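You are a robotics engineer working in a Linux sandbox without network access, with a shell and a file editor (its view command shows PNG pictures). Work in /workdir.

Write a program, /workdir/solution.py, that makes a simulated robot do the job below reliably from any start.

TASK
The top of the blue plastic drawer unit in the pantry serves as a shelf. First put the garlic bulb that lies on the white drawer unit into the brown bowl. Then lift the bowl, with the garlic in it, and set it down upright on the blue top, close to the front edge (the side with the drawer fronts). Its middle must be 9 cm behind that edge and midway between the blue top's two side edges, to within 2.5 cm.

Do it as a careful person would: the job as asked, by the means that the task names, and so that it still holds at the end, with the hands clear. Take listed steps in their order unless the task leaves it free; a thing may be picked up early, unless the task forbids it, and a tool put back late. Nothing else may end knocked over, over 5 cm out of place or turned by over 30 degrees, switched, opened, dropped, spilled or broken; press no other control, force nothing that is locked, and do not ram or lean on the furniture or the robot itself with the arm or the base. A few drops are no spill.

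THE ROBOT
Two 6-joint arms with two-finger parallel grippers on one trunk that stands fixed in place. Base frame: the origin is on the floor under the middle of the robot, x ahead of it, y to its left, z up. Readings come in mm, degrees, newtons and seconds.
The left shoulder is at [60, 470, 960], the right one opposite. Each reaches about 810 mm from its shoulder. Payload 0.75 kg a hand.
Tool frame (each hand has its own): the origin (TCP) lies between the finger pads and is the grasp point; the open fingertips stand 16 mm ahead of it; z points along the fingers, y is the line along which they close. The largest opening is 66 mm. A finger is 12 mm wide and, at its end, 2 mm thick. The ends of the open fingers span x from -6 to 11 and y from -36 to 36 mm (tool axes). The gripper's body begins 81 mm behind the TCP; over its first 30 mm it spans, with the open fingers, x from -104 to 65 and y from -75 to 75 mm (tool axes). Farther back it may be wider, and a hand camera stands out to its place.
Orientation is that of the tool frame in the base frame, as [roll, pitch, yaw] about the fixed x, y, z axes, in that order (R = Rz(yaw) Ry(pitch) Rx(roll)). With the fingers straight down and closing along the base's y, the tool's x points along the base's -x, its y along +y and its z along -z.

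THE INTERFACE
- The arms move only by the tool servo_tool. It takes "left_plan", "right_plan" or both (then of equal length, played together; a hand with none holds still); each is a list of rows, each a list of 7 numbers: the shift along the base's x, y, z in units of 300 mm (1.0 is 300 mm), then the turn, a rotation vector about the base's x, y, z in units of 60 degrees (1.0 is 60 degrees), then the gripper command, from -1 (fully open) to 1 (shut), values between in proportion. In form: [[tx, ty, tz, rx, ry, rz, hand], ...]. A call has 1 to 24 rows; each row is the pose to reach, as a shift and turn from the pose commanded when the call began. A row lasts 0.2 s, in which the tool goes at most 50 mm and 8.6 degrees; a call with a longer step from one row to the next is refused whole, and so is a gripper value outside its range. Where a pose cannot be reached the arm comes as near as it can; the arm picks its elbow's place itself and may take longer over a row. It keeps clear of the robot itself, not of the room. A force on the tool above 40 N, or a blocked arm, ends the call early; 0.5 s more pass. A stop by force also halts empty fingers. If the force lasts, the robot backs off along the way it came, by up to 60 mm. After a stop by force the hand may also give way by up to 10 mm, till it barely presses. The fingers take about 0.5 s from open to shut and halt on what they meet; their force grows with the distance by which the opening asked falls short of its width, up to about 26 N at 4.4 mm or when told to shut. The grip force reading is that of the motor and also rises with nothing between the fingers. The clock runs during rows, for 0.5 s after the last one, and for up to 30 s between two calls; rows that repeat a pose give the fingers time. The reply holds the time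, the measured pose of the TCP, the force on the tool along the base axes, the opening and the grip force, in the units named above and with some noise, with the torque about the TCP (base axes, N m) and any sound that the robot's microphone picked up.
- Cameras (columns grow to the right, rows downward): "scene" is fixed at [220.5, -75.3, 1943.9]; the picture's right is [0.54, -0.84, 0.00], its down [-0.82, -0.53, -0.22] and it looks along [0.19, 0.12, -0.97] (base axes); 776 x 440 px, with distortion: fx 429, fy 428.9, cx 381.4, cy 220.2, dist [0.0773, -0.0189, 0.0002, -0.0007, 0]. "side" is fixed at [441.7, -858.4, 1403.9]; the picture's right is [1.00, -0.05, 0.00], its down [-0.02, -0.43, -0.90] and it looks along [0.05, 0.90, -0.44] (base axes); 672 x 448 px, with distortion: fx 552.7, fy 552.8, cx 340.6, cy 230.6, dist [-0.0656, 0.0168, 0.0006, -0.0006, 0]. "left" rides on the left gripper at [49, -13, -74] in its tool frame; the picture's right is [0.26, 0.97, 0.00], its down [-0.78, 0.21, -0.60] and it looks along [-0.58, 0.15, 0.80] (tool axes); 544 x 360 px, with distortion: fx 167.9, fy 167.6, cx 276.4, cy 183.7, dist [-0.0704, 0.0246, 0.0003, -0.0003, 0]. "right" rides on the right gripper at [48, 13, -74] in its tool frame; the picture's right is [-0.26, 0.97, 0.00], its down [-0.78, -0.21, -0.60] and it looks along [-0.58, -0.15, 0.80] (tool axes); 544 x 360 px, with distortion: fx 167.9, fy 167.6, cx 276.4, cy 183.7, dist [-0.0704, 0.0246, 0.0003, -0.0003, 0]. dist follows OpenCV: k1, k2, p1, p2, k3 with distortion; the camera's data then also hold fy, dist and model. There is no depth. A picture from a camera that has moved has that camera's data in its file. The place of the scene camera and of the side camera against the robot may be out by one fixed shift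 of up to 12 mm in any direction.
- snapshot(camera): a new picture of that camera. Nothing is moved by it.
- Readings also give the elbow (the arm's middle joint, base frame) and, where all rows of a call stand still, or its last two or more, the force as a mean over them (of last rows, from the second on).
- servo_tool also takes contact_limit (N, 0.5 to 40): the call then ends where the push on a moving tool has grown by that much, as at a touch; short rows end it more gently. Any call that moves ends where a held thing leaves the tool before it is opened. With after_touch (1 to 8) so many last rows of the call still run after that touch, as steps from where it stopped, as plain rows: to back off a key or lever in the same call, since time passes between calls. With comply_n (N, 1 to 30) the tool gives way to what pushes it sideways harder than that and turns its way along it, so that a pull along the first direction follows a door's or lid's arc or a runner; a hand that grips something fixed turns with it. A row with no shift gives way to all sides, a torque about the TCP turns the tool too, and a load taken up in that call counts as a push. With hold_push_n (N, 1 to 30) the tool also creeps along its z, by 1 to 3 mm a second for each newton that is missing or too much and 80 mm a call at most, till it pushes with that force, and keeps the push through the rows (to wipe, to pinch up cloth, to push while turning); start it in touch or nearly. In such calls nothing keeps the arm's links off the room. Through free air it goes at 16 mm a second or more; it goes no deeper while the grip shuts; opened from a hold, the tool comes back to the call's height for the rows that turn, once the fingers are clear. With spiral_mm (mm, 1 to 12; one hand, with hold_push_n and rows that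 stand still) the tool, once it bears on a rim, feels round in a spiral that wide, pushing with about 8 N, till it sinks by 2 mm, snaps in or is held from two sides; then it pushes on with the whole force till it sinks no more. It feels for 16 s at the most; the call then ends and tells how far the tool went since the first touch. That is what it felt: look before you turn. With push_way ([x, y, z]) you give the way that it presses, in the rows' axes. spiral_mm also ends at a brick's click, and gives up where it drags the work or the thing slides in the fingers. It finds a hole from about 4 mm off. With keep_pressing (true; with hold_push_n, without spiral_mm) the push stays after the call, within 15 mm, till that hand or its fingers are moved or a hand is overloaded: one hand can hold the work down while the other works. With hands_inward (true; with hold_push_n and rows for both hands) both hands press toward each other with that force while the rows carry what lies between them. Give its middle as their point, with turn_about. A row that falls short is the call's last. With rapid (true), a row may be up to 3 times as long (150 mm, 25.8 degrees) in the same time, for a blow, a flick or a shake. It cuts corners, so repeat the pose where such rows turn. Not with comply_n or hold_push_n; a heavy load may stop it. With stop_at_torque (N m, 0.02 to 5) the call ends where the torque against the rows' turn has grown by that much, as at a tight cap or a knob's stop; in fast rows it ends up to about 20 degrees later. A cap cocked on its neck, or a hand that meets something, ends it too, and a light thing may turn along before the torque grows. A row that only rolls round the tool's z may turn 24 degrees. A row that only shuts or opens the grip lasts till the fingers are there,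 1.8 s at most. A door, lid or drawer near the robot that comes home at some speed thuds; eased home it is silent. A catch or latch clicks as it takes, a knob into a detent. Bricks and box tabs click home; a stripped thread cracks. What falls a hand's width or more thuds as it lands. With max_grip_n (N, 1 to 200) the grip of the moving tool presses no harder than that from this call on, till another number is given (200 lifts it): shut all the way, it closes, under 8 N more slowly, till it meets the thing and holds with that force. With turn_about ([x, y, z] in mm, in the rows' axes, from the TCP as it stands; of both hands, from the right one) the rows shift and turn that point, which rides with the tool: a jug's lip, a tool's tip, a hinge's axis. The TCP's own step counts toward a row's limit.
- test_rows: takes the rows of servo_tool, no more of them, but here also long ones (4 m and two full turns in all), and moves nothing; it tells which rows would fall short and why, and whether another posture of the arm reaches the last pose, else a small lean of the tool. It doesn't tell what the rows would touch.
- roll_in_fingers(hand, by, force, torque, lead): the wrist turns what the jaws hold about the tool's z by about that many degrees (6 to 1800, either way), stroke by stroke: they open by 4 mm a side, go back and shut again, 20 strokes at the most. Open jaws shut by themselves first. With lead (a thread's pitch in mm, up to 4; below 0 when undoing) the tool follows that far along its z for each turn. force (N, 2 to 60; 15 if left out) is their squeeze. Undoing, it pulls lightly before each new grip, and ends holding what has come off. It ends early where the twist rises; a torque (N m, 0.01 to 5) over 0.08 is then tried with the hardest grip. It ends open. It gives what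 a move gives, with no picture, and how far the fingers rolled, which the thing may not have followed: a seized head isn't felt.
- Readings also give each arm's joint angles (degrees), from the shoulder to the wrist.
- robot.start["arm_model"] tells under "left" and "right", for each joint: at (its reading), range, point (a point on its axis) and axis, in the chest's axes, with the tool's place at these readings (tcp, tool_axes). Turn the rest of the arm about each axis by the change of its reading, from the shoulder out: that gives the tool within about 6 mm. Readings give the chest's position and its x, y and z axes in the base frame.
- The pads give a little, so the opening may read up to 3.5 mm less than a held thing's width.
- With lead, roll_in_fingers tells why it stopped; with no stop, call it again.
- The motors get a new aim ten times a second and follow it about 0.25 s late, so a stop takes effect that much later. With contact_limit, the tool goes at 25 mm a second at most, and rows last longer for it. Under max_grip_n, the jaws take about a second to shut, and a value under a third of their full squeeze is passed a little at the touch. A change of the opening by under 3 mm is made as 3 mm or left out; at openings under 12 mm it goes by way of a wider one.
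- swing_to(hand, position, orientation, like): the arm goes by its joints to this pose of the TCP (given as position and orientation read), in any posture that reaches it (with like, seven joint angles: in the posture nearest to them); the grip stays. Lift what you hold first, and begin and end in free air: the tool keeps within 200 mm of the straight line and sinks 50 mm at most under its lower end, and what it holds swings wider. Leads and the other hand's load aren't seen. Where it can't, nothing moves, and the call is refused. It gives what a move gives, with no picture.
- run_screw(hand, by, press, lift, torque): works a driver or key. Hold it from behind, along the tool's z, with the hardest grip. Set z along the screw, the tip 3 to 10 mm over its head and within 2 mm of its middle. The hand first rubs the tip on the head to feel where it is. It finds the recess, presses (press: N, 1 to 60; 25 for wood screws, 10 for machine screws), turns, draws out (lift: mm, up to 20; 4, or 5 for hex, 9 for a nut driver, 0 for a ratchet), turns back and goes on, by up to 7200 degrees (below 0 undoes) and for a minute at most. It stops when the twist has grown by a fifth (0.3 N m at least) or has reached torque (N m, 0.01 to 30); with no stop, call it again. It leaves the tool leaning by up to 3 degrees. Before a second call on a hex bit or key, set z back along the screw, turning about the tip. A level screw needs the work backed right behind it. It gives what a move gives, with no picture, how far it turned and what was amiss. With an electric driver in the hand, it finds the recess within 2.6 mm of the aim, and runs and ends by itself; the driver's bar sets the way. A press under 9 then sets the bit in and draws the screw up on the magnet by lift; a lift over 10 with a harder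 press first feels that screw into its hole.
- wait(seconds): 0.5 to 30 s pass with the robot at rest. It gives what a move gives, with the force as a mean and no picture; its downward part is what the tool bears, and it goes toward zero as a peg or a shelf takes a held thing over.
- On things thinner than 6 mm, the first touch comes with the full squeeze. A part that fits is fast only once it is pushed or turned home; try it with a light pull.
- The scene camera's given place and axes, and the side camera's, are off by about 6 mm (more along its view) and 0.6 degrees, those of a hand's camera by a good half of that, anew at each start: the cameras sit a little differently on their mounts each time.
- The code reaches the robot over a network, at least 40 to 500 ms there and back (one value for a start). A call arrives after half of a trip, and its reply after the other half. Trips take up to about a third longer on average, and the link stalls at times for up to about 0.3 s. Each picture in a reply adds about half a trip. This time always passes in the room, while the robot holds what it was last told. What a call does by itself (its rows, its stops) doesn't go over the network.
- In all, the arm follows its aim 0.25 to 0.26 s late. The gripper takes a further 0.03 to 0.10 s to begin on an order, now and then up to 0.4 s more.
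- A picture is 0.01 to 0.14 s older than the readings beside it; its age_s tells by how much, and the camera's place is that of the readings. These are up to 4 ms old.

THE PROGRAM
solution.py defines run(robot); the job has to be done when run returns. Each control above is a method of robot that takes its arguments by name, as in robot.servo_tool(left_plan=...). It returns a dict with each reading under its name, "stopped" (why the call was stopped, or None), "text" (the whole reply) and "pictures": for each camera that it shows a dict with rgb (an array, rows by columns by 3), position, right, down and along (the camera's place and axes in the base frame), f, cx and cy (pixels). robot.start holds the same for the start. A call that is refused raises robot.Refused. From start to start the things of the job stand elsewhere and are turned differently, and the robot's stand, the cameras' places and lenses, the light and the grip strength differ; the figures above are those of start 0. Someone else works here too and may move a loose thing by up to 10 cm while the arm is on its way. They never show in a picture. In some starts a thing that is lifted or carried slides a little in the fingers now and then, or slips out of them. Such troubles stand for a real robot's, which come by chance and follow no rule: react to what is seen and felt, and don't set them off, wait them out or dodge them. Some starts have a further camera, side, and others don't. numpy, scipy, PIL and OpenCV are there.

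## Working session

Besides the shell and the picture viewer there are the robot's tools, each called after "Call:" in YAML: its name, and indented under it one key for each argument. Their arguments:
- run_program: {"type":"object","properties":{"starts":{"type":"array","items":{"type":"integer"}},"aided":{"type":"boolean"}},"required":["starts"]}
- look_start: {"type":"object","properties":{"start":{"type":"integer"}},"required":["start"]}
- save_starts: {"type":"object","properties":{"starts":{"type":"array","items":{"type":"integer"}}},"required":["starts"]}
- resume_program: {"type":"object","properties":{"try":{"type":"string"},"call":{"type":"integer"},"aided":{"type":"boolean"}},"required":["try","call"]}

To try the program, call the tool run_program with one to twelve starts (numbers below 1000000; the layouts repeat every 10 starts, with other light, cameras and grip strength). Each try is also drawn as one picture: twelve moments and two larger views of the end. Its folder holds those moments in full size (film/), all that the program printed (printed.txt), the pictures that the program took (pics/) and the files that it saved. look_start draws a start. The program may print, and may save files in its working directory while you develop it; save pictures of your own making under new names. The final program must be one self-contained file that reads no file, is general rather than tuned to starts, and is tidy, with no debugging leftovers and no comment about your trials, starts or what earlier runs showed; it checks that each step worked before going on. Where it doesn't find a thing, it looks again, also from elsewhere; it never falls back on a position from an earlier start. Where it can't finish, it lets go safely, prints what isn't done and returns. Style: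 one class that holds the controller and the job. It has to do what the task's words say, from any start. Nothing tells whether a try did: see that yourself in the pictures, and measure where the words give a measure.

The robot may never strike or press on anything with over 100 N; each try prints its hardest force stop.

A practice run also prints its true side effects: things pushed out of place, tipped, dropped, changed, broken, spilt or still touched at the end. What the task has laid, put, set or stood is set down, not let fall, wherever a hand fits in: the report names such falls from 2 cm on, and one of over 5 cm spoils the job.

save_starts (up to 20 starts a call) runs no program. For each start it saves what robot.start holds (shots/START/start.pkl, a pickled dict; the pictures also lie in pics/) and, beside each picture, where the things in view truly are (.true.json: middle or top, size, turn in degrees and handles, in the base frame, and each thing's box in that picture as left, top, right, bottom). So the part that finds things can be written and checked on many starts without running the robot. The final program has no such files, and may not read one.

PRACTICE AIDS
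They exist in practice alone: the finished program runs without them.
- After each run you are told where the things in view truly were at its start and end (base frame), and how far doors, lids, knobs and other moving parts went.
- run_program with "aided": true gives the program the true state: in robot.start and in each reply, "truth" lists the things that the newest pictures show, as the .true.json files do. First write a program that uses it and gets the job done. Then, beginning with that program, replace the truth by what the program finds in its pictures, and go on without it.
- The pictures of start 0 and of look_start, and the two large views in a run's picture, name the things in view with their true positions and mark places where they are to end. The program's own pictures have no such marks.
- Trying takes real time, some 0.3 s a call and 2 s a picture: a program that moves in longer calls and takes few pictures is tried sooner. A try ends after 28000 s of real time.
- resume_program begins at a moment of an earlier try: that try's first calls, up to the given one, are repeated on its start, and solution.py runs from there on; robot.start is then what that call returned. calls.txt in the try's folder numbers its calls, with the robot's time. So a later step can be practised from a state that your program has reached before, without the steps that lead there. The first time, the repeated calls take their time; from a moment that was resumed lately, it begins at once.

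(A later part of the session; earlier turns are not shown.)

Call:
run_program:
  starts: [100,101,102,103,105,106,107,109]

```text
start 100: the program ran to its end; ended at 97 s after 61 calls; force stops 0; side effects: none; picture: runs/009_start100/film.png
truly, at the start (base frame, mm): garlic bulb middle [602.0, 263.0, 898.0], turned 59.0 degrees; dessert bowl middle [436.0, 281.0, 907.0], turned 178.0 degrees; party drawers top top [495.0, -120.0, 880.0], turned -90.0 degrees; top drawer tower drawer middle [487.0, 300.0, 729.0], slid to -0.0 (shut 0.0, open 304.0); milk powder tin middle [417.0, 224.0, 725.0], turned 106.0 degrees; pantry window lever middle [650.0, -685.0, 1327.0], turned to 25.0 degrees (shut 0.0, open 60.0)
truly, at the end (base frame, mm): garlic bulb middle [387.0, -126.0, 902.0], turned 0.0 degrees; dessert bowl middle [387.0, -120.0, 907.0], turned 140.0 degrees; party drawers top top [495.0, -120.0, 880.0], turned -90.0 degrees
truly, parts that move: top drawer tower drawer slides from 0 (shut) to 304 (open) mm: -0 at the start, -0 to -0 on the way, -0 at the end; pantry window lever turns from 0 (shut) to 60 (open) degrees: 25 at the start, 25 to 25 on the way, 25 at the end; top party drawers party drawer slides from 0 (shut) to 304 (open) mm: 0 at the start, 0 to 0 on the way, 0 at the end; second drawer tower drawer slides from 0 (shut) to 304 (open) mm: 0 at the start, 0 to 0 on the way, 0 at the end; second party drawers party drawer slides from 0 (shut) to 304 (open) mm: 0 at the start, 0 to 0 on the way, 0 at the end
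Done: the bowl stands 3 mm from its place, with the garlic in it.

start 101: the program ran to its end; ended at 104 s after 61 calls; force stops 0; side effects: none; picture: runs/009_start101/film.png
truly, at the start (base frame, mm): garlic bulb middle [672.0, 250.0, 898.0], turned 56.0 degrees; dessert bowl middle [504.0, 188.0, 907.0], turned 23.0 degrees; party drawers top top [545.0, -120.0, 880.0], turned -90.0 degrees; milk powder tin middle [467.0, 224.0, 725.0], turned 106.0 degrees; top party drawers party drawer middle [537.0, -120.0, 729.0], slid to 0.0 (shut 0.0, open 304.0)
truly, at the end (base frame, mm): garlic bulb middle [426.0, -112.0, 902.0], turned 84.0 degrees; dessert bowl middle [438.0, -119.0, 907.0], turned -2.0 degrees; party drawers top top [545.0, -120.0, 880.0], turned -90.0 degrees
truly, parts that move: top party drawers party drawer slides from 0 (shut) to 304 (open) mm: 0 at the start, 0 to 0 on the way, 0 at the end; top drawer tower drawer slides from 0 (shut) to 304 (open) mm: -0 at the start, -0 to -0 on the way, -0 at the end; second drawer tower drawer slides from 0 (shut) to 304 (open) mm: 0 at the start, 0 to 0 on the way, 0 at the end; second party drawers party drawer slides from 0 (shut) to 304 (open) mm: 0 at the start, 0 to 0 on the way, 0 at the end
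Done: the bowl stands 2 mm from its place, with the garlic in it.

start 102: the program ran to its end; ended at 103 s after 60 calls; force stops 0; side effects: none; picture: runs/009_start102/film.png
truly, at the start (base frame, mm): garlic bulb middle [521.0, 219.0, 898.0], turned -132.0 degrees; dessert bowl middle [405.0, 261.0, 907.0], turned -89.0 degrees; party drawers top top [495.0, -120.0, 880.0], turned -90.0 degrees; pantry window lever middle [650.0, -685.0, 1327.0], turned to 25.0 degrees (shut 0.0, open 60.0)
truly, at the end (base frame, mm): garlic bulb middle [391.0, -114.0, 902.0], turned -134.0 degrees; dessert bowl middle [386.0, -117.0, 907.0], turned -109.0 degrees; party drawers top top [495.0, -120.0, 880.0], turned -90.0 degrees
truly, parts that move: pantry window lever turns from 0 (shut) to 60 (open) degrees: 25 at the start, 25 to 25 on the way, 25 at the end; top drawer tower drawer slides from 0 (shut) to 304 (open) mm: -0 at the start, -0 to -0 on the way, -0 at the end; top party drawers party drawer slides from 0 (shut) to 304 (open) mm: 0 at the start, 0 to 0 on the way, 0 at the end; second drawer tower drawer slides from 0 (shut) to 304 (open) mm: 0 at the start, 0 to 0 on the way, 0 at the end; second party drawers party drawer slides from 0 (shut) to 304 (open) mm: 0 at the start, 0 to 0 on the way, 0 at the end
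Done: the bowl stands 5 mm from its place, with the garlic in it.

start 103: the program ran to its end; ended at 103 s after 61 calls; force stops 0; side effects: none; picture: runs/009_start103/film.png
truly, at the start (base frame, mm): garlic bulb middle [647.0, 134.0, 898.0], turned -55.0 degrees; dessert bowl middle [416.0, 210.0, 907.0], turned 10.0 degrees; party drawers top top [495.0, -120.0, 880.0], turned -90.0 degrees; milk powder tin middle [417.0, 224.0, 725.0], turned 106.0 degrees; top drawer tower drawer middle [487.0, 300.0, 729.0], slid to -0.0 (shut 0.0, open 304.0); milk powder tin middle [566.0, 375.0, 725.0], turned 94.0 degrees; top party drawers party drawer middle [487.0, -120.0, 729.0], slid to 0.0 (shut 0.0, open 304.0)
truly, at the end (base frame, mm): garlic bulb middle [372.0, -115.0, 902.0], turned -75.0 degrees; dessert bowl middle [388.0, -125.0, 907.0], turned -15.0 degrees; party drawers top top [495.0, -120.0, 880.0], turned -90.0 degrees
truly, parts that move: top drawer tower drawer slides from 0 (shut) to 304 (open) mm: -0 at the start, -0 to -0 on the way, -0 at the end; top party drawers party drawer slides from 0 (shut) to 304 (open) mm: 0 at the start, 0 to 0 on the way, 0 at the end; second drawer tower drawer slides from 0 (shut) to 304 (open) mm: 0 at the start, 0 to 0 on the way, 0 at the end; second party drawers party drawer slides from 0 (shut) to 304 (open) mm: 0 at the start, 0 to 0 on the way, 0 at the end
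Done: the bowl stands 4 mm from its place, with the garlic in it.

start 105: the program ran to its end; ended at 93 s after 62 calls; force stops 0; side effects: none; picture: runs/009_start105/film.png
truly, at the start (base frame, mm): garlic bulb middle [591.0, 320.0, 898.0], turned 90.0 degrees; dessert bowl middle [441.0, 311.0, 907.0], turned 161.0 degrees; party drawers top top [495.0, -70.0, 880.0], turned -90.0 degrees; pantry window lever middle [650.0, -635.0, 1327.0], turned to 25.0 degrees (shut 0.0, open 60.0); top drawer tower drawer middle [487.0, 350.0, 729.0], slid to -0.0 (shut 0.0, open 304.0)
truly, at the end (base frame, mm): garlic bulb middle [386.0, -66.0, 902.0], turned 31.0 degrees; dessert bowl middle [386.0, -69.0, 907.0], turned 131.0 degrees; party drawers top top [495.0, -70.0, 880.0], turned -90.0 degrees; pantry window lever middle [650.0, -635.0, 1327.0], turned to 25.0 degrees (shut 0.0, open 60.0)
truly, parts that move: pantry window lever turns from 0 (shut) to 60 (open) degrees: 25 at the start, 25 to 25 on the way, 25 at the end; top drawer tower drawer slides from 0 (shut) to 304 (open) mm: -0 at the start, -0 to -0 on the way, -0 at the end; second drawer tower drawer slides from 0 (shut) to 304 (open) mm: 0 at the start, 0 to 0 on the way, 0 at the end; top party drawers party drawer slides from 0 (shut) to 304 (open) mm: 0 at the start, 0 to 0 on the way, 0 at the end; second party drawers party drawer slides from 0 (shut) to 304 (open) mm: 0 at the start, 0 to 0 on the way, 0 at the end
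Done: the bowl stands 2 mm from its place, with the garlic in it.

start 106: the program ran to its end; ended at 96 s after 61 calls; force stops 0; side effects: none; picture: runs/009_start106/film.png
truly, at the start (base frame, mm): garlic bulb middle [700.0, 313.0, 898.0], turned -114.0 degrees; dessert bowl middle [452.0, 290.0, 907.0], turned 22.0 degrees; party drawers top top [545.0, -70.0, 880.0], turned -90.0 degrees
truly, at the end (base frame, mm): garlic bulb middle [431.0, -63.0, 902.0], turned -124.0 degrees; dessert bowl middle [438.0, -69.0, 907.0], turned -10.0 degrees; party drawers top top [545.0, -70.0, 880.0], turned -90.0 degrees
truly, parts that move: top drawer tower drawer slides from 0 (shut) to 304 (open) mm: -0 at the start, -0 to -0 on the way, -0 at the end; second drawer tower drawer slides from 0 (shut) to 304 (open) mm: 0 at the start, 0 to 0 on the way, 0 at the end; top party drawers party drawer slides from 0 (shut) to 304 (open) mm: 0 at the start, 0 to 0 on the way, 0 at the end; second party drawers party drawer slides from 0 (shut) to 304 (open) mm: 0 at the start, 0 to 0 on the way, 0 at the end
Done: the bowl stands 2 mm from its place, with the garlic in it.

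start 107: the program ran to its end; ended at 114 s after 59 calls; force stops 0; side effects: none; picture: runs/009_start107/film.png
truly, at the start (base frame, mm): garlic bulb middle [604.0, 133.0, 898.0], turned 150.0 degrees; dessert bowl middle [427.0, 249.0, 907.0], turned 88.0 degrees; party drawers top top [495.0, -120.0, 880.0], turned -90.0 degrees; milk powder tin middle [417.0, 224.0, 725.0], turned 106.0 degrees
truly, at the end (base frame, mm): garlic bulb middle [391.0, -96.0, 902.0], turned -150.0 degrees; dessert bowl middle [387.0, -117.0, 907.0], turned 71.0 degrees; party drawers top top [495.0, -120.0, 880.0], turned -90.0 degrees
truly, parts that move: top drawer tower drawer slides from 0 (shut) to 304 (open) mm: -0 at the start, -0 to -0 on the way, -0 at the end; top party drawers party drawer slides from 0 (shut) to 304 (open) mm: 0 at the start, 0 to 0 on the way, 0 at the end; second drawer tower drawer slides from 0 (shut) to 304 (open) mm: 0 at the start, 0 to 0 on the way, 0 at the end; second party drawers party drawer slides from 0 (shut) to 304 (open) mm: 0 at the start, 0 to 0 on the way, 0 at the end
Done: the bowl stands 4 mm from its place, with the garlic in it.

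start 109: the program ran to its end; ended at 124 s after 66 calls; force stops 0; side effects: none; picture: runs/009_start109/film.png
truly, at the start (base frame, mm): garlic bulb middle [573.0, 178.0, 898.0], turned 127.0 degrees; dessert bowl middle [436.0, 165.0, 907.0], turned -22.0 degrees; party drawers top top [545.0, -120.0, 880.0], turned -90.0 degrees; top party drawers party drawer middle [537.0, -120.0, 729.0], slid to 0.0 (shut 0.0, open 304.0); milk powder tin middle [467.0, 224.0, 725.0], turned 106.0 degrees
truly, at the end (base frame, mm): garlic bulb middle [438.0, -144.0, 904.0], turned 139.0 degrees; dessert bowl middle [439.0, -121.0, 907.0], turned -41.0 degrees; party drawers top top [545.0, -120.0, 880.0], turned -90.0 degrees
truly, parts that move: top party drawers party drawer slides from 0 (shut) to 304 (open) mm: 0 at the start, 0 to 0 on the way, 0 at the end; top drawer tower drawer slides from 0 (shut) to 304 (open) mm: -0 at the start, -0 to -0 on the way, -0 at the end; second drawer tower drawer slides from 0 (shut) to 304 (open) mm: 0 at the start, 0 to 0 on the way, 0 at the end; second party drawers party drawer slides from 0 (shut) to 304 (open) mm: 0 at the start, 0 to 0 on the way, 0 at the end
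Done: the bowl stands 1 mm from its place, with the garlic in it.
```

```bash
cd /workdir; ls; ls dev runs; cat dev/build.sh; cat dev/debug.py
```

```text
__pycache__
dev
pics
runs
shots
solution.py
start0
summ.py
dev:
aided1.py
build.sh
common.py
core.py
debug.py
f1.py
f2.py
f3.py
fr.py
fr2.py
g1.py
hy.py
m1.py
m2.py
t1.py
t2.py
t3.py
t4.py
t5.py
t6.py
t7.py
v1.py
v2.py
vis.py
vlog.py

runs:
002_start3
005_start2
005_start8
006_start20
006_start21
006_start23
006_start24
006_start25
006_start26
006_start27
006_start29
007_start24
008_start24
008_start28
009_start100
009_start101
009_start102
009_start103
009_start105
009_start106
009_start107
009_start109
cd /workdir/dev
if [ "$1" = final ]; then cp core.py ../solution.py; else cat core.py debug.py > ../solution.py; fi
python -m py_compile ../solution.py && wc -l core.py


import pickle as _pk, sys as _sys, traceback as _tb
class _Spy:
    def __init__(s, r): s.r = r; s.start = r.start; s.Refused = r.Refused; s.log = []; s.T = {}; s.job = None; s.upd(r.start); s.txt = []
    def upd(s, r):
        for t in r.get('truth', []): s.T[t['name']] = t
    def where(s):
        f = _sys._getframe(2); out = []
        while f:
            if f.f_code.co_name in ('survey','locate','pick_garlic','put_garlic_in_bowl','pick_bowl','move_bowl','let_go','lower'): out.append(f'{f.f_code.co_name}:{f.f_lineno}')
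            f = f.f_back
        return out[0] if out else '?'
    def servo_tool(s, **k):
        r = s.r.servo_tool(**k); s.upd(r)
        s.log.append(dict(tag=s.where(), cam=None, args=k, state={a: b for a, b in r.items() if a.startswith('left') or a in ('clock', 'stopped', 'text')}, T=dict(s.T)))
        return r
    def snapshot(s, camera):
        r = s.r.snapshot(camera=camera); s.upd(r); j = s.job
        s.log.append(dict(tag=s.where(), cam=camera, pic=r['pictures'][camera], state={a: b for a, b in j.state.items() if a.startswith('left') or a == 'clock'}, T=dict(s.T), opening=j.opening, load=j.load))
        return r
    def __getattr__(s, n): return getattr(s.r, n)
def run(robot):
    np.set_printoptions(precision=1, suppress=True, linewidth=200)
    spy = _Spy(robot); j = spy.job = GarlicBowlJob(spy)
    def wrap(name, fmt):
        f = getattr(j, name)
        def g(*a, **k):
            w = spy.where(); n = len(spy.log)
            try: r = f(*a, **k)
            except Exception as e: spy.txt.append(f'{w} {name} RAISED {e}'); raise
            spy.txt.append(f"{j.state['clock']:6.1f} {w:24} {name:11} {fmt(r, a, k, len(spy.log) - n)}"); return r
        setattr(j, name, g)
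    def tr(): return ' '.join(f"{k[0]}{np.array(spy.T[k]['centre'])}/{spy.T[k]['tilt']}" for k in ('garlic bulb', 'dessert bowl') if k in spy.T)
    wrap('move', lambda r, a, k, n: f"n{n} to{a[0]} err{j.pose()[0]-a[0]} {norm(turn_vector(j.pose()[1]@a[1].T)):.1f}deg w{j.state['left_width']} {tr()}")
    wrap('glide', lambda r, a, k, n: f"err{j.reading()[0]-a[0]} F{j.state['left_force']}")
    wrap('set_jaws', lambda r, a, k, n: f"{a} w{j.state['left_width']} f{j.state['left_grasp_force']} {tr()}")
    wrap('lower', lambda r, a, k, n: f"n{n} h{j.pose()[0][2]-TOP_Z-j.rest_height:.1f} {tr()}")
    wrap('hand_view', lambda r, a, k, n: f"sh{j.shift} t{turn_vector(j.tilt)} {j.info} m{j.mount}/{j.mount_support}")
    wrap('find_bowl', lambda r, a, k, n: f"{a[0]['colour'].shape[1]} {r}")
    wrap('find_garlic', lambda r, a, k, n: f"{a[0]['colour'].shape[1]} {r} {j.garlic_score:.2f}")
    wrap('find_tops', lambda r, a, k, n: f"{r} {j.tops} {j.scene_error}")
    try: j.run()
    finally:
        _pk.dump(dict(log=spy.log, start={k: v for k, v in robot.start.items()}), open('log.pkl', 'wb')); open('trace.txt', 'w').write('\n'.join(spy.txt) + '\n')
```

```bash
cd /workdir; sed -n 1,360p dev/core.py
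```

```text
"""Put the garlic into the brown bowl, then stand the bowl near the front edge of the blue top.

Lengths are in mm and angles in degrees. Places are kept in the room as the scene camera shows it.
The left hand does the work. Its readings are tied to the room, again at every look, by matching
the outlines of the two tops and of its own fingers in the pictures of its camera.
"""
from contextlib import suppress
from itertools import product

import cv2
import numpy as np
from numpy.linalg import norm
from scipy.spatial.transform import Rotation

# The things.
TOP_Z, TOP_HALF, TOP_GAP = 880., 195., 30.
BOWL_RIM, BOWL_FOOT, BOWL_HEIGHT, BOWL_FLOOR, BOWL_FLARE = 66., 40., 53., 4., 25.
GARLIC_RADIUS, GARLIC_MIDDLE = 24., 19.

# The job.
SETBACK = 90.               # of the bowl's middle behind the front edge
GOOD, ALLOWED = 10., 22.    # miss that needs no second go; miss that still counts
ROUNDS = 14
GARLIC_GRIP, GARLIC_FORCE = 21., 15.    # height of the grip over the top; squeeze in N
RIM_GRIP, RIM_OPENING = 41., 34.        # height of the grip over the top; opening of the jaws
CARRY = 20.                 # of the bowl over the tops, and of the garlic over the rim
LEAST_WIDTH = dict(garlic=28., bowl=.6)     # of the jaws when they hold it

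# The robot.
OPEN = 66.
REACH = 590.                        # from shoulder to wrist
PLAY = np.array([.15, 1., .45])     # half the friction's dead band at base, shoulder and elbow
LEFT_REST, RIGHT_REST = (260., 400., 1130.), (280., -470., 1160.)
FINGER_EDGES = (((14., 14.2, -12.), (8., 3., 16.), 12),     # from, to, number of points;
                ((8., 0., 16.), (-1.5, 0., 16.), 4),        # y counts from the finger's pad
                ((-1.5, 0., 16.), (-19.2, 4.8, -35.), 16))

AHEAD, LEFT, UP = np.eye(3)
FINGERS_DOWN = np.diag([-1., 1., -1.])


def turn(vector):
    """The matrix of a rotation vector."""
    return Rotation.from_rotvec(vector, degrees=True).as_matrix()


def turn_vector(matrix):
    return Rotation.from_matrix(matrix).as_rotvec(degrees=True)


def attitude(heading, lean, spin=0.):
    """Tool axes with the fingers down, leaning toward the heading and spun about themselves."""
    return turn(heading * UP) @ turn(-lean * LEFT) @ turn(spin * UP) @ FINGERS_DOWN


def at_height(place, height):
    """The point over a place at this height above the tops."""
    return np.array([place[0], place[1], TOP_Z + height])


def apart(a, b):
    """The level distance between two places."""
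    return float(norm(a[:2] - b[:2]))


def ring(radius, count):
    angles = np.arange(count) * 2 * np.pi / count
    return radius * np.stack([np.cos(angles), np.sin(angles), 0 * angles], 1)


def grid(centre, half, step):
    offsets = np.arange(-half, half + step / 2, step)
    return centre + np.array([(x, y, 0.) for x in offsets for y in offsets])


def hand_hull(opening):
    """Points on the outside of the fingers, the gripper's body and its cameras, in tool axes."""
    points = []
    for z, side, face in product((16, 0, -17, -34, -50, -70), (-1, 1), (-1, 1)):
        back = min(16 - z, 66) / 66
        points += [(face * (5 + 25 * back), side * (opening / 2 + depth), z) for depth in (0, 2 + 23 * back)]
    points += product((-32, 0, 32), (-78, -39, 0, 39, 78), (-72, -100))
    points += product((45, 66), (-28, -13, 2), (-68, -95))
    points += [(x, y, z) for x, z in ((-104, -93), (-114, -120), (-65, -110)) for y in (-22, 0, 22)]
    points += product((-35, 35), (-35, 35), (-140, -180, -225))
    return np.array(points, float)


def develop(picture):
    """A view: the camera's data, with images that tell how blue, white and dark each pixel is."""
    colour = cv2.GaussianBlur(picture['rgb'].astype(np.float32), (0, 0), .8)
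    free = np.zeros(colour.shape[:2], np.float32)
    free[2:-2, 2:-2] = 1
    return dict(position=np.array(picture['position'], float),
                axes=np.array([picture[name] for name in ('right', 'down', 'along')], float),
                focal=np.array([picture['f'], picture.get('fy', picture['f'])]),
                middle=np.array([picture['cx'], picture['cy']]),
                dist=picture.get('dist', np.zeros(5)), colour=colour, free=free,
                blue=np.clip(np.log((colour[..., 2] + 15) / (colour[..., 0] + 15)) - .1, 0, .6) / .6,
                white=np.log(colour.min(2) + 20) / .7,
                dark=-np.log(colour.max(2) + 10) / .7)


def moved(view, shift, rotation=np.eye(3), about=np.zeros(3)):
    """The view with its camera turned about a point and shifted."""
    return dict(view, position=about + shift + rotation @ (view['position'] - about),
                axes=view['axes'] @ rotation.T)


def project(view, points):
    """The pixels at which points appear."""
    local = (points - view['position']) @ view['axes'].T
    x, y = np.moveaxis(np.clip(local[..., :2] / np.maximum(local[..., 2:], 1e-3), -3, 3), -1, 0)
    k1, k2, p1, p2, k3 = view['dist']
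    r2 = x * x + y * y
    gain = 1 + r2 * (k1 + r2 * (k2 + r2 * k3))
    return view['middle'] + view['focal'] * np.stack([x * gain + 2 * p1 * x * y + p2 * (r2 + 2 * x * x),
                                                      y * gain + 2 * p2 * x * y + p1 * (r2 + 2 * y * y)], -1)


def sample(image, pixels):
    return cv2.remap(image, pixels.astype(np.float32), None, cv2.INTER_LINEAR, borderMode=cv2.BORDER_REPLICATE)


def outline(view, kind, points, tangents):
    """An outline as the view should show it: its kind, its pixels and their outward normals."""
    pixels = project(view, points)
    along = project(view, points + tangents) - pixels
    along /= norm(along, axis=1, keepdims=True) + 1e-9
    return kind, pixels, along[:, ::-1] * (-1, 1)


def seek_edges(view, kind, pixels, normals, reach):
    """For each pixel: how far out along its normal the kind ends, if it does, and if that's in sight."""
    steps = np.arange(-reach - 3, reach + 3.01, .5)
    lines = pixels[:, None] + steps[:, None] * normals[:, None]
    level, colour, free = (sample(view[name], lines) for name in (kind, 'colour', 'free'))
    drop = level[:, :-12] - level[:, 12:]
    sharpness = norm(colour[:, 4:-8] - colour[:, 8:-4], axis=2)
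    free = np.minimum(free[:, :-12], free[:, 12:]) > .99
    steps = steps[6:-6]
    score = np.clip(drop, 0, .8) * np.sqrt(sharpness) * free * (1 - .3 * (steps / reach) ** 2)
    rows, best = np.arange(len(pixels)), score.argmax(1)
    around = np.clip(best[:, None] + np.arange(-3, 4), 0, len(steps) - 1)
    weights = sharpness[rows[:, None], around] ** 4 + 1e-9
    found = (drop[rows, best] > .3) & free[rows, best]
    return (steps[around] * weights).sum(1) / weights.sum(1), found, free[:, len(steps) // 2]


def fit_outlines(view, model, spread, reaches, start=None):
    """The unknowns, of about this spread, that lay the outlines model(unknowns) on the view's edges.

    Also gives how many points of the outlines then lie on an edge, and how many are in sight.
    """
    spread = np.array(spread, float)
    unknowns = np.zeros(len(spread)) if start is None else np.array(start, float)
    for reach in reaches:
        parts = model(unknowns)
        pixels, normals = (np.vstack([part[i] for part in parts]) for i in (1, 2))
        offset, found, in_sight = map(np.concatenate, zip(*(seek_edges(view, *part, reach) for part in parts)))
        slopes = np.stack([((np.vstack([part[1] for part in model(unknowns + nudge)]) - pixels) * normals).sum(1)
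                           for nudge in np.diag(spread / 20)], 1) * 20 * found[:, None]
        step = np.zeros(len(spread))
        for scale in np.maximum(reach / np.array([2, 3, 5, 5]), .7):
            weights = found / (2 * scale * (1 + ((offset - slopes @ step) / scale) ** 2)) ** 2
            step = np.linalg.solve(slopes.T @ (slopes * weights[:, None]) + np.eye(len(spread)),
                                   slopes.T @ (weights * offset) - unknowns / spread)
        unknowns = unknowns + step * spread
    return unknowns, int((found & (abs(offset - slopes @ step) < 1.5)).sum()), int(in_sight.sum())


def contrast(image, usable, inside, outside, least):
    """For each row of pixels, by how much the image is higher inside than outside; 0 where hidden."""
    means, enough = [], True
    for pixels, share in zip((inside, outside), least):
        weights = sample(usable, pixels)
        means.append((sample(image, pixels) * weights).sum(1) / (weights.sum(1) + 1e-6))
        enough = enough & (weights.mean(1) > share)
    return (means[0] - means[1]) * enough


class GarlicBowlJob:
    """The arm's controller, the seeing, and the steps of the job. A step that fails raises RuntimeError."""

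    def __init__(self, robot):
        self.robot = robot
        self.state = robot.start
        arm = robot.start['arm_model']['left']
        joints = np.array(arm['point'], float)
        self.shoulder = joints[1] + robot.start['chest position']
        self.upper_arm, self.forearm = norm(joints[3] - joints[1]), norm(joints[5] - joints[3])
        self.hand_length = norm(arm['tcp'] - joints[5])
        self.opening = OPEN                             # as last asked for
        self.slack = np.zeros(3)                        # where each big joint stands in its play
        self.shift, self.tilt = np.zeros(3), np.eye(3)  # from the hand's readings to the room
        self.hand_known = False
        self.mount, self.mount_support = np.zeros(3), 0  # error of the hand camera's place
        self.scene_error = np.zeros(6)
        self.whites = {}                                # the white top's colour in each camera
        self.tops, self.top_axes = {}, np.eye(3)        # their middles, and their back, left and up
        self.bowl = self.garlic = None
        self.carried = False                            # the bowl, since the garlic went into it
        self.load = None                                # the name of the thing in the hand
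        self.rest_height = 0.                           # of the hand when the held thing stands
        self.not_done = 'the garlic is not in the bowl, and the bowl is not on the blue top'

    # ------------------------------------------------------------------ moving

    def reading(self, hand='left'):
        angles = self.state[hand + '_orientation']
        return np.array(self.state[hand + '_position']), Rotation.from_euler('xyz', angles, degrees=True).as_matrix()

    def pose(self):
        """Where the left hand is in the room."""
        position, axes = self.reading()
        return position + self.shift, self.tilt @ axes

    def wrist(self, position, axes):
        """The wrist as seen from the shoulder, for a pose in the terms of the readings."""
        return position - self.hand_length * axes[:, 2] - self.shoulder

    def posture(self, position, axes):
        """For such a pose: the three big joints' angles, their axes, and the elbow's place."""
        wrist = self.wrist(position, axes)
        upper, fore = self.upper_arm, self.forearm
        span = min(norm(wrist), upper + fore - 1)
        azimuth = np.arctan2(wrist[1], wrist[0])
        rise = np.arcsin(wrist[2] / norm(wrist)) + np.arccos((span ** 2 + upper ** 2 - fore ** 2) / (2 * span * upper))
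        bend = np.arccos((span ** 2 - upper ** 2 - fore ** 2) / (2 * upper * fore))
        outward = np.array([np.cos(azimuth), np.sin(azimuth), 0])
        hinge = np.cross(outward, UP)
        elbow = self.shoulder + upper * (np.cos(rise) * outward + np.sin(rise) * UP)
        return np.degrees([azimuth, rise, -bend]), np.array([UP, hinge, hinge]), elbow

    def aim_for(self, position, axes):
        """The pose to command so that the joints, each trailing by its slack, bring the hand to this one."""
        _, hinges, elbow = self.posture(position, axes)
        turns = self.slack[:, None] * hinges
        levers = position - np.array([self.shoulder, self.shoulder, elbow])
        return position + np.cross(np.radians(turns), levers).sum(0), turn(turns.sum(0)) @ axes

    def play_rows(self, rows, **options):
        """Run (shift, turn) rows on the left hand."""
        grip = 1 - 2 * self.opening / OPEN
        plan = [[*(shift / 300), *(spin / 60), grip] for shift, spin in rows]
        self.state = self.robot.servo_tool(left_plan=plan, **options)
        if self.load and self.state['left_width'] < LEAST_WIDTH[self.load]:
            lost, self.load = self.load, None
            raise RuntimeError(f'the {lost} is not between the fingers')
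        self.require(not self.state['stopped'], f"the hand was stopped ({self.state['stopped']})")

    def glide(self, position, axes, pace):
        """Go straight to a pose in the terms of the readings, taking up the play where a joint turns back."""
        here, held = self.reading()
        shift, spin = position - here, turn_vector(axes @ held.T)
        count = int(max(norm(shift) / pace, norm(spin) / 5)) + 1
        if count > (7 if self.load else 22):    # the arm sags differently from place to place
            self.glide(here + shift / 2, turn(spin / 2) @ held, pace)
            return self.glide(position, axes, pace)
        path = [(here + part * shift, turn(part * spin) @ held) for part in np.linspace(0, 1, count + 1)]
        changes = np.diff([self.posture(*pose)[0] for pose in path], axis=0)
        first_position, first_axes = self.aim_for(here, held)
        rows = []
        for pose, change in zip([path[0], *path], [changes[0], changes[0], *changes]):
            self.slack = np.clip(self.slack + PLAY * np.sign(change) * (abs(change) > .03), -PLAY, PLAY)
            aim, aim_axes = self.aim_for(*pose)
            rows.append((aim - first_position, turn_vector(aim_axes @ first_axes.T)))
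        return self.play_rows(rows)

    def move(self, position, axes, pace=30., within=np.inf):
        """Bring the left hand to a pose in the room. At the end of its reach it leans out a little more."""
        position, axes = position - self.shift, self.tilt.T @ axes
        hinge = self.posture(position, axes)[1][1]
        leaning = (turn(extra * hinge) @ axes for extra in range(16))
        axes = next((each for each in leaning if norm(self.wrist(position, each)) <= REACH), None)
        if axes is None:
            raise RuntimeError('the place is out of reach')
        for _ in range(3):
            self.glide(position, axes, pace)
            if norm(self.reading()[0] - position) <= within:
                break

    def set_jaws(self, opening, force=200.):
        self.opening = opening
        self.play_rows([(np.zeros(3), np.zeros(3))] * 3, max_grip_n=force)

    def lower(self):
        """Lower the held thing in short steps till it stands, which shows as the hand no longer following."""
        position, axes = self.pose()
        self.move(at_height(position, self.rest_height + 9), axes, pace=8.)
        lag = 0.
        while lag < 5 and self.pose()[0][2] > TOP_Z + self.rest_height - 6:
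            position, axes = self.reading()
            self.glide(position - 4 * UP, axes, 4.)
            lag = max(0., lag + 4 - position[2] + self.reading()[0][2])
        self.play_rows([(lag * UP, np.zeros(3))])

    def park_right(self, place):
        """Take the right hand to a place beside the furniture."""
        way = (place - self.reading('right')[0]) / 300
        count = min(int(norm(way) * 300 / 40) + 1, 24)
        self.state = self.robot.servo_tool(right_plan=[[*(way * (k + 1) / count), 0, 0, 0, -1] for k in range(count)])

    def grip(self, name, force=200.):
        """Shut the jaws on a thing that stands on a top. From now on every move checks that it is still held."""
        self.load, self.rest_height = name, self.pose()[0][2] - TOP_Z
        self.set_jaws(0., force)

    def let_go(self):
        """Set down what the hand holds, if anything, and back away along the fingers."""
        if self.load:
            with suppress(RuntimeError):
                self.lower()
        if self.load:
            self.load = None
            self.set_jaws(np.clip(self.state['left_width'] + 12, RIM_OPENING, OPEN))
        position, axes = self.pose()
        if position[2] < TOP_Z + 100:
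            self.move(position - 45 * axes[:, 2], axes, pace=9.)
            self.move(at_height(position - 60 * axes[:, 2], max(115., position[2] - TOP_Z + 60)), axes)
        if self.opening != OPEN:
            self.set_jaws(OPEN)

    # ------------------------------------------------------------------ seeing

    def picture(self, camera):
        return develop(self.robot.snapshot(camera=camera)['pictures'][camera])

    def top_outlines(self, view, tops):
        """The edges of the tops, given as colour: middle."""
        outward = np.repeat(ring(1., 4), 40, 0) @ self.top_axes.T
        along = np.cross(UP, outward)
        points = TOP_HALF * (outward + np.tile(np.linspace(-.95, .95, 40), 4)[:, None] * along)
        return [outline(view, kind, middle + points, along) for kind, middle in tops.items()]

    def on_tops(self, height, margin, step):
        """Places all over the two tops and the gap between them, at this height and this far from the edges."""
        blue, white = self.tops['blue'], self.tops['white']
        depth, width = TOP_HALF - margin, TOP_HALF - margin + norm(white - blue) / 2
        x, y = np.mgrid[-depth:depth:step, -width:width:step].reshape(2, -1)
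        return (blue + white) / 2 + np.stack([x, y, np.full_like(x, height)], 1) @ self.top_axes.T

    def find_tops(self):
        """Find the blue top and the white one beside it in a scene picture, and true that camera on them."""
        view = self.picture('scene')
        origin, step = np.array([0., -800., TOP_Z]), 3.
        plane = origin + step * np.stack([*np.mgrid[:350, :533], np.zeros((350, 533))], -1)
        pixels = project(view, plane)
        mask = (sample(view['blue'], pixels) * sample(view['free'], pixels) > .5).astype(np.uint8)
        contours = cv2.findContours(cv2.morphologyEx(mask, cv2.MORPH_OPEN, np.ones((5, 5))),
                                    cv2.RETR_EXTERNAL, cv2.CHAIN_APPROX_SIMPLE)[0]
        if not contours:
            return False
        (column, row), sides, angle = cv2.minAreaRect(max(contours, key=cv2.contourArea))
        if max(abs(step * np.array(sides) - 2 * TOP_HALF)) > 40:
            return False
        blue = origin + step * np.array([row, column, 0])
        self.top_axes = turn(-((angle + 45) % 90 - 45) * UP)
        beside = [blue + side * (2 * TOP_HALF + TOP_GAP) * self.top_axes[:, 1] for side in (-1, 1)]
        white = max(beside, key=lambda middle: sample(view['white'], project(view, grid(middle, 150, 30)[None])).mean())
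```

```bash
cd /workdir; sed -n 360,720p dev/core.py
```

```text
        white = max(beside, key=lambda middle: sample(view['white'], project(view, grid(middle, 150, 30)[None])).mean())

        def tops(unknowns):
            return dict(blue=blue, white=white + (*unknowns[6:], 0))

        def model(unknowns):
            return self.top_outlines(moved(view, unknowns[:3], turn(unknowns[3:6]), view['position']), tops(unknowns))

        unknowns, hits, in_sight = fit_outlines(view, model, (10, 10, 10, .6, .6, .6, 8, 8), (4, 3, 2, 2))
        if hits < .5 * in_sight:
            return False
        self.scene_error, self.tops = unknowns[:6], tops(unknowns)
        return True

    def tinted(self, view, camera):
        """The view with images of how brown and how pink each pixel is, judged against the lit white top."""
        pixels = project(view, grid(self.tops['white'], TOP_HALF - 15, 10.)[None])
        colours = sample(view['colour'], pixels)[sample(view['free'], pixels) > .99]
        if len(colours) > 150:
            self.whites[camera] = np.median(colours[colours[:, 1] >= np.percentile(colours[:, 1], 70)], axis=0)
        white = self.whites.get(camera, np.full(3, 180, np.float32))
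        red, green, blue = np.log((view['colour'] + 6) / (white + 6)).transpose(2, 0, 1)
        redness, warmth, light = (cv2.GaussianBlur(each, (0, 0), 1.2) for each in (red - green, red - blue, green))
        pale = (redness < .2) & (warmth > -.1) & (light > (-1.7 if camera == 'left' else -1.1))
        pinkness = redness - warmth / 3
        bare = (pale & (light > -.5) & (warmth < .25) & (abs(pinkness) < .03)).astype(np.float32)
        pinkness -= cv2.blur(pinkness * bare, (71, 71)) / (cv2.blur(bare, (71, 71)) + .05)
        return dict(view, brown=np.clip(red - green - .12, 0, .25) / .25,
                    pink=np.clip(pinkness / np.clip(.024 - .04 * light, .02, .045), 0, 1) * pale)

    def scene_view(self):
        view = self.picture('scene')
        return self.tinted(moved(view, self.scene_error[:3], turn(self.scene_error[3:]), view['position']), 'scene')

    def true_mount(self, view):
        """Measure how the hand camera sits on the hand, from the edges of the open fingers."""
        position, axes = self.reading()
        points, tangents = [], []
        for side, (start, end, count) in product((-1, 1), FINGER_EDGES):
            start, end = (np.array([start, end]) + self.state['left_width'] / 2 * LEFT) * (1, side, 1)
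            points += list(np.linspace(start, end, count + 2)[1:-1])
            tangents += [side * (end - start) / norm(end - start)] * count
        points, tangents = position + np.array(points) @ axes.T, np.array(tangents) @ axes.T

        def model(mount):
            return [outline(moved(view, axes @ mount), 'dark', points, tangents)]

        fits = [fit_outlines(view, model, (4, 4, 4), (14, 9, 5, 3, 3), (x, y, 0))
                for x, y in product((-4, 4), repeat=2)]
        mount, hits, _ = max(fits, key=lambda fit: fit[1])
        if hits > max(self.mount_support, 40):
            self.mount, self.mount_support = mount, hits

    def hide_fingers(self, view):
        """Mark the pixels that the fingers, and a garlic between them, cover in a view of the hand camera."""
        position, axes = self.reading()
        half = self.state['left_width'] / 2
        blocks = [[(x * (5 + .41 * (16 - z)), side * (half - 1 + y * (5 + .4 * (16 - z))), z)
                   for x, y, z in product((-1, 1), (0, 1), ends)]
                  for side, ends in product((-1, 1), ((18, -15), (-15, -40), (-40, -62)))]
        if self.load == 'garlic':
            blocks.append(GARLIC_RADIUS * np.vstack([ring(1.1, 12), ring(1.1, 12)[:, ::-1]]))
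        for block in blocks:
            pixels = project(view, position + np.array(block) @ axes.T)
            cv2.fillConvexPoly(view['free'], cv2.convexHull(pixels.astype(np.int32)), 0)
        view['free'] = cv2.erode(view['free'], np.ones((7, 7)))

    def hand_view(self):
        """A view of the hand camera, placed in the room. It also corrects where the hand is taken to be."""
        view = self.picture('left')
        if self.opening == OPEN and self.mount_support < 60:
            self.true_mount(view)
        position, axes = self.reading()
        view = moved(view, axes @ self.mount)
        self.hide_fingers(view)

        def placed(error):
            return moved(view, self.shift + error[:3], turn(error[3:]) @ self.tilt, position)

        def model(error):
            return self.top_outlines(placed(error), self.tops)

        if self.hand_known:
            spread, reaches, least = (6, 6, 3, 1.2, 1.2, 1.2), (12, 8, 5, 3, 3), 15
            starts = [(x, y, 0, 0, 0, 0) for x, y in product((0, -8, 8), repeat=2)]
        else:
            spread, reaches, least = (20, 20, 8, 4, 4, 4), (26, 18, 12, 8, 5, 3, 3), 75
            starts = [(0, 0, 0, x, y, 0) for x, y in product((0, -4, 4), repeat=2)]
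        fits = [fit_outlines(view, model, spread, reaches, start) for start in starts]
        error, hits, in_sight = max(fits, key=lambda fit: fit[1] - np.sum((fit[0] / spread) ** 2))
        self.info = (hits, in_sight)
        if hits >= max(least, .55 * in_sight):
            self.shift, self.tilt, self.hand_known = self.shift + error[:3], turn(error[3:]) @ self.tilt, True
        return self.tinted(placed(np.zeros(6)), 'left')

    def find_bowl(self, view, raised=0.):
        """The place on the tops under the bowl's middle, or None. The bowl may be held this far over them."""
        spots = self.on_tops(BOWL_HEIGHT + raised, 25., 7.)
        inside, outside = (project(view, spots[:, None] + ring(BOWL_RIM + off, 24)) for off in (-9, 9))
        score = contrast(view['brown'], view['free'], inside, outside, (.35, .35))
        if score.max() < .3:
            return None
        middle, outward = spots[score.argmax()], ring(1., 64)
        wall = outward - np.tan(np.radians(BOWL_FLARE)) * UP
        outward = outward[(wall * (view['position'] - middle - BOWL_RIM * outward)).sum(1) < 10]

        def model(offset):
            return [outline(view, 'brown', middle + (*offset, 0) + BOWL_RIM * outward, np.cross(UP, outward))]

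        offset, hits, _ = fit_outlines(view, model, (8, 8), (10, 6, 4, 4))
        return at_height(middle[:2] + offset, 0) if hits >= 16 else None

    def find_garlic(self, view, near=None):
        """The place on the tops under the garlic, or None. It shows as a disc pinker than what is round it."""
        spots = self.on_tops(GARLIC_MIDDLE, 15., 5.) if near is None else grid(near + GARLIC_MIDDLE * UP, 25., 5.)
        disc = np.vstack([ring(GARLIC_RADIUS * part, count) for part, count in ((.3, 6), (.6, 12), (.85, 18))])
        around = np.vstack([ring(GARLIC_RADIUS * part, 18) for part in (1.15, 1.4)])
        for step in (2., .7, None):
            sight = spots - view['position']
            sight /= norm(sight, axis=1, keepdims=True)
            across = np.cross(sight, view['axes'][1])
            across /= norm(across, axis=1, keepdims=True) + 1e-9
            facing = np.stack([across, np.cross(sight, across), sight], 1)
            inside, outside = (project(view, spots[:, None] + shape @ facing) for shape in (disc, around))
            score = contrast(view['pink'], view['free'], inside, outside, (.8, .4))
            best = spots[score.argmax()]
            spots = grid(best, 4 * step, step) if step else None
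        self.garlic_score = score.max()
        return at_height(best, 0) if score.max() > .42 else None

    def lookouts(self):
        """Bring the left hand to one pose after another, from which it sees the tops and hides little of them."""
        yield self.move(np.array(LEFT_REST), FINGERS_DOWN)
        for aside, heading in ((40., 0.), (-110., -10.), (-210., -40.)):
            place = self.tops['white'] + self.top_axes @ (-TOP_HALF, aside, 200.)
            yield self.move(place, attitude(heading, 10.))

    def survey(self):
        """Take both hands out of the scene camera's way, find the tops, and find where the left hand is."""
        for aside in (0., 40., 80.):
            self.park_right(np.array(RIGHT_REST) - aside * AHEAD)
            self.move(np.array(LEFT_REST) - aside * AHEAD / 2, FINGERS_DOWN)
            if self.find_tops():
                break
        else:
            raise LookupError('the blue top was not found')
        for _ in self.lookouts():
            self.hand_view()
            if self.hand_known:
                return
        raise LookupError("the hand's camera did not make out the tops")

    def locate(self):
        """Find the bowl and the garlic afresh, if need be with the hand's camera and from several sides."""
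        self.bowl = self.garlic = None
        for _ in self.lookouts():
            for look in (self.scene_view, self.hand_view):
                view = look()
                self.bowl = self.find_bowl(view) if self.bowl is None else self.bowl
                self.garlic = self.find_garlic(view) if self.garlic is None else self.garlic
                if self.bowl is not None and self.garlic is not None:
                    return
        raise LookupError(f"the {'bowl' if self.bowl is None else 'garlic'} was not found")

    def see_bowl(self, view):
        """Update the bowl's place from a view of the hand's camera, else the scene's. Tells if it was seen."""
        place = self.find_bowl(view)
        place = self.find_bowl(self.scene_view()) if place is None else place
        self.bowl = self.bowl if place is None else place
        return place is not None

    def see_garlic(self, view):
        """Update the garlic's place likewise."""
        place = self.find_garlic(view, near=self.garlic)
        place = self.find_garlic(self.scene_view()) if place is None else place
        self.garlic = self.garlic if place is None else place
        return place is not None

    # ------------------------------------------------------------------ planning

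    def heading_to(self, place):
        return np.degrees(np.arctan2(*(place - self.shoulder)[1::-1]))

    def strain(self, position, axes):
        """How awkward a pose in the room is for the arm; infinite where it can't take it."""
        position, axes = position - self.shift, self.tilt.T @ axes
        wrist, fingers = self.wrist(position, axes), axes[:, 2]
        _, hinges, elbow = self.posture(position, axes)
        forearm = (self.shoulder + wrist - elbow) / self.forearm
        bend = np.degrees(np.arccos(np.clip(fingers @ forearm, -1, 1)))
        twist = abs(np.degrees(np.arctan2(fingers @ hinges[2], fingers @ np.cross(forearm, hinges[2]))))
        if norm(wrist) > REACH or not 15 < bend < 118 or twist > 60:
            return np.inf
        return .05 * twist + .2 * max(0., norm(wrist) - REACH + 30)

    def room_left(self, points, bowl):
        """How near points come to the wall behind the tops, the shelves on their left, and a bowl if given."""
        back, left, height = ((points - self.tops['white']) @ self.top_axes).T
        room = np.minimum(TOP_HALF - back, TOP_HALF + TOP_GAP - left)
        if bowl is None:
            return room
        radius = norm(points[:, :2] - bowl[:2], axis=1)
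        beside = .9 * (radius - BOWL_FOOT - height * np.tan(np.radians(BOWL_FLARE)))
        above = np.hypot(np.maximum(radius - BOWL_RIM, 0), height - BOWL_HEIGHT)
        return np.minimum(room, 5 + np.where(height > BOWL_HEIGHT, above, beside))

    def best_attitude(self, position, leans, bowl=None):
        """The tool axes with which the hand comes to a point with the most room and the least strain."""
        hull = hand_hull(OPEN)
        tips = hull[:, 2] > -20
        best, best_score = None, -np.inf
        for lean, heading in product(leans, range(-90, 61, 10)):
            axes = attitude(heading, lean)
            strain = max(self.strain(position, axes), self.strain(position + 70 * UP - 15 * axes[:, 2], axes))
            points = position + hull @ axes.T
            room = min((self.room_left(points - back * axes[:, 2], bowl) + 10 * tips).min() for back in (0, 20, 45))
            score = min(room, points[~tips, 2].min() - TOP_Z + 8, 30) - strain - .15 * lean - .03 * abs(heading)
            if score > best_score:
                best, best_score = axes, score
        if best is None:
            raise RuntimeError('the place is out of reach')
        return best

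    def rim_grip(self, bowl, raised=0.):
        """The pose that pinches the wall of a bowl at this place, on the side that faces the shoulder."""
        heading = self.heading_to(bowl)
        radius = BOWL_FOOT - 1.5 + RIM_GRIP * np.tan(np.radians(BOWL_FLARE))
        position = at_height(bowl, RIM_GRIP + raised) - radius * turn(heading * UP) @ AHEAD
        return position, attitude(heading, BOWL_FLARE, -90.)

    def goal(self):
        return self.tops['blue'] + (SETBACK - TOP_HALF) * self.top_axes[:, 0]

    # ------------------------------------------------------------------ the job

    @staticmethod
    def require(condition, trouble):
        if not condition:
            raise RuntimeError(trouble)

    def pick_garlic(self):
        """Close in on the garlic, looking on the way, and grip it."""
        for _ in range(4):
            garlic, bowl = self.garlic, self.bowl
            axes = self.best_attitude(at_height(garlic, GARLIC_GRIP), range(0, 61, 5), bowl)
            self.move(at_height(garlic, GARLIC_GRIP + 35) - 85 * axes[:, 2], axes)
            view = self.hand_view()
            self.see_bowl(view)
            self.require(self.see_garlic(view), 'the garlic is no longer in sight')
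            if max(apart(garlic, self.garlic), apart(bowl, self.bowl)) < 18:
                break
        self.move(at_height(self.garlic, GARLIC_GRIP) - 50 * axes[:, 2], axes, pace=15.)
        self.require(self.see_garlic(self.hand_view()) and apart(garlic, self.garlic) < 25, 'the garlic has moved')
        self.move(at_height(self.garlic, GARLIC_GRIP), axes, pace=10., within=4.)
        self.grip('garlic', GARLIC_FORCE)

    def put_garlic_in_bowl(self):
        self.pick_garlic()
        self.carried = False
        position, picked = self.pose()
        over = self.rest_height + BOWL_HEIGHT + CARRY
        lifted = at_height(position - 15 * picked[:, 2], over)
        self.move(lifted, picked, pace=15., within=6.)
        for _ in range(4):
            bowl = self.bowl
            axes = self.best_attitude(at_height(bowl, GARLIC_GRIP), range(10, 36, 5))
            self.move(at_height(bowl, over), axes, pace=15.)
            if not self.see_bowl(self.hand_view()):
                self.move(lifted, picked, pace=15.)
                self.require(self.see_bowl(self.hand_view()), 'the bowl is no longer in sight')
                self.move(at_height(bowl, over), axes, pace=15.)
            if apart(bowl, self.bowl) < 12:
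                break
        self.rest_height += BOWL_FLOOR
        self.move(at_height(self.bowl, self.rest_height + 30), axes, pace=12.)
        self.move(at_height(self.bowl, self.rest_height + 14), axes, pace=8.)
        self.let_go()

    def pick_bowl(self):
        """Close in on the bowl's rim, looking on the way, and pinch it."""
        self.set_jaws(RIM_OPENING)
        for _ in range(4):
            bowl = self.bowl
            position, axes = self.rim_grip(bowl)
            self.move(position - 85 * axes[:, 2], axes)
            self.require(self.see_bowl(self.hand_view()), 'the bowl is no longer in sight')
            if apart(bowl, self.bowl) < 18:
                break
        position, axes = self.rim_grip(self.bowl)
        self.move(position - 48 * axes[:, 2], axes, pace=15.)
        self.require(self.see_bowl(self.hand_view()) and apart(bowl, self.bowl) < 25, 'the bowl has moved')
        self.move(*self.rim_grip(self.bowl), pace=10., within=4.)
        self.grip('bowl')

    def move_bowl(self):
        self.pick_bowl()
        goal = self.goal()
        raised = self.rest_height - RIM_GRIP + CARRY
        self.move(*self.rim_grip(self.bowl, raised), pace=6., within=5.)
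        self.carried = True
        self.move(*self.rim_grip(goal, raised), pace=15.)
        for _ in range(2):
            position, axes = self.pose()
            seen = self.find_bowl(self.scene_view(), raised=position[2] - TOP_Z - self.rest_height)
            if seen is None or not 4 < apart(seen, goal) < 50:
                break
            self.move(at_height(position + goal - seen, RIM_GRIP + raised), axes, pace=6.)
        self.let_go()

    def next_step(self, tolerance):
        """See what is still to do, and do the first of it. Tells whether the job was done already."""
        self.let_go()
        self.locate()
        miss = apart(self.bowl, self.goal())
        if apart(self.garlic, self.bowl) > BOWL_FOOT:
            self.not_done = 'the garlic is not in the bowl, so the bowl has not been set in its place with it'
            self.put_garlic_in_bowl()
        elif miss > tolerance or not self.carried:
            self.not_done = f'the garlic is in the bowl, but the bowl was last seen {miss:.0f} mm from its place'
            self.move_bowl()
        else:
            print(f'Done: the bowl stands {miss:.0f} mm from its place, with the garlic in it.')
            return True
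        return False

    def run(self):
        troubles = (RuntimeError, self.robot.Refused)
        try:
            self.survey()
            for left in reversed(range(ROUNDS)):
                try:
                    if self.next_step(GOOD if left > ROUNDS / 2 else ALLOWED):
                        return
                except troubles as trouble:
                    print(f'Trying again: {trouble}.')
        except (LookupError, *troubles) as trouble:
            print(f'Giving up: {trouble}.')
        with suppress(*troubles):
            self.let_go()
            self.move(np.array(LEFT_REST), FINGERS_DOWN)
        print(f'Not done: {self.not_done}.')


def run(robot):
    GarlicBowlJob(robot).run()
```

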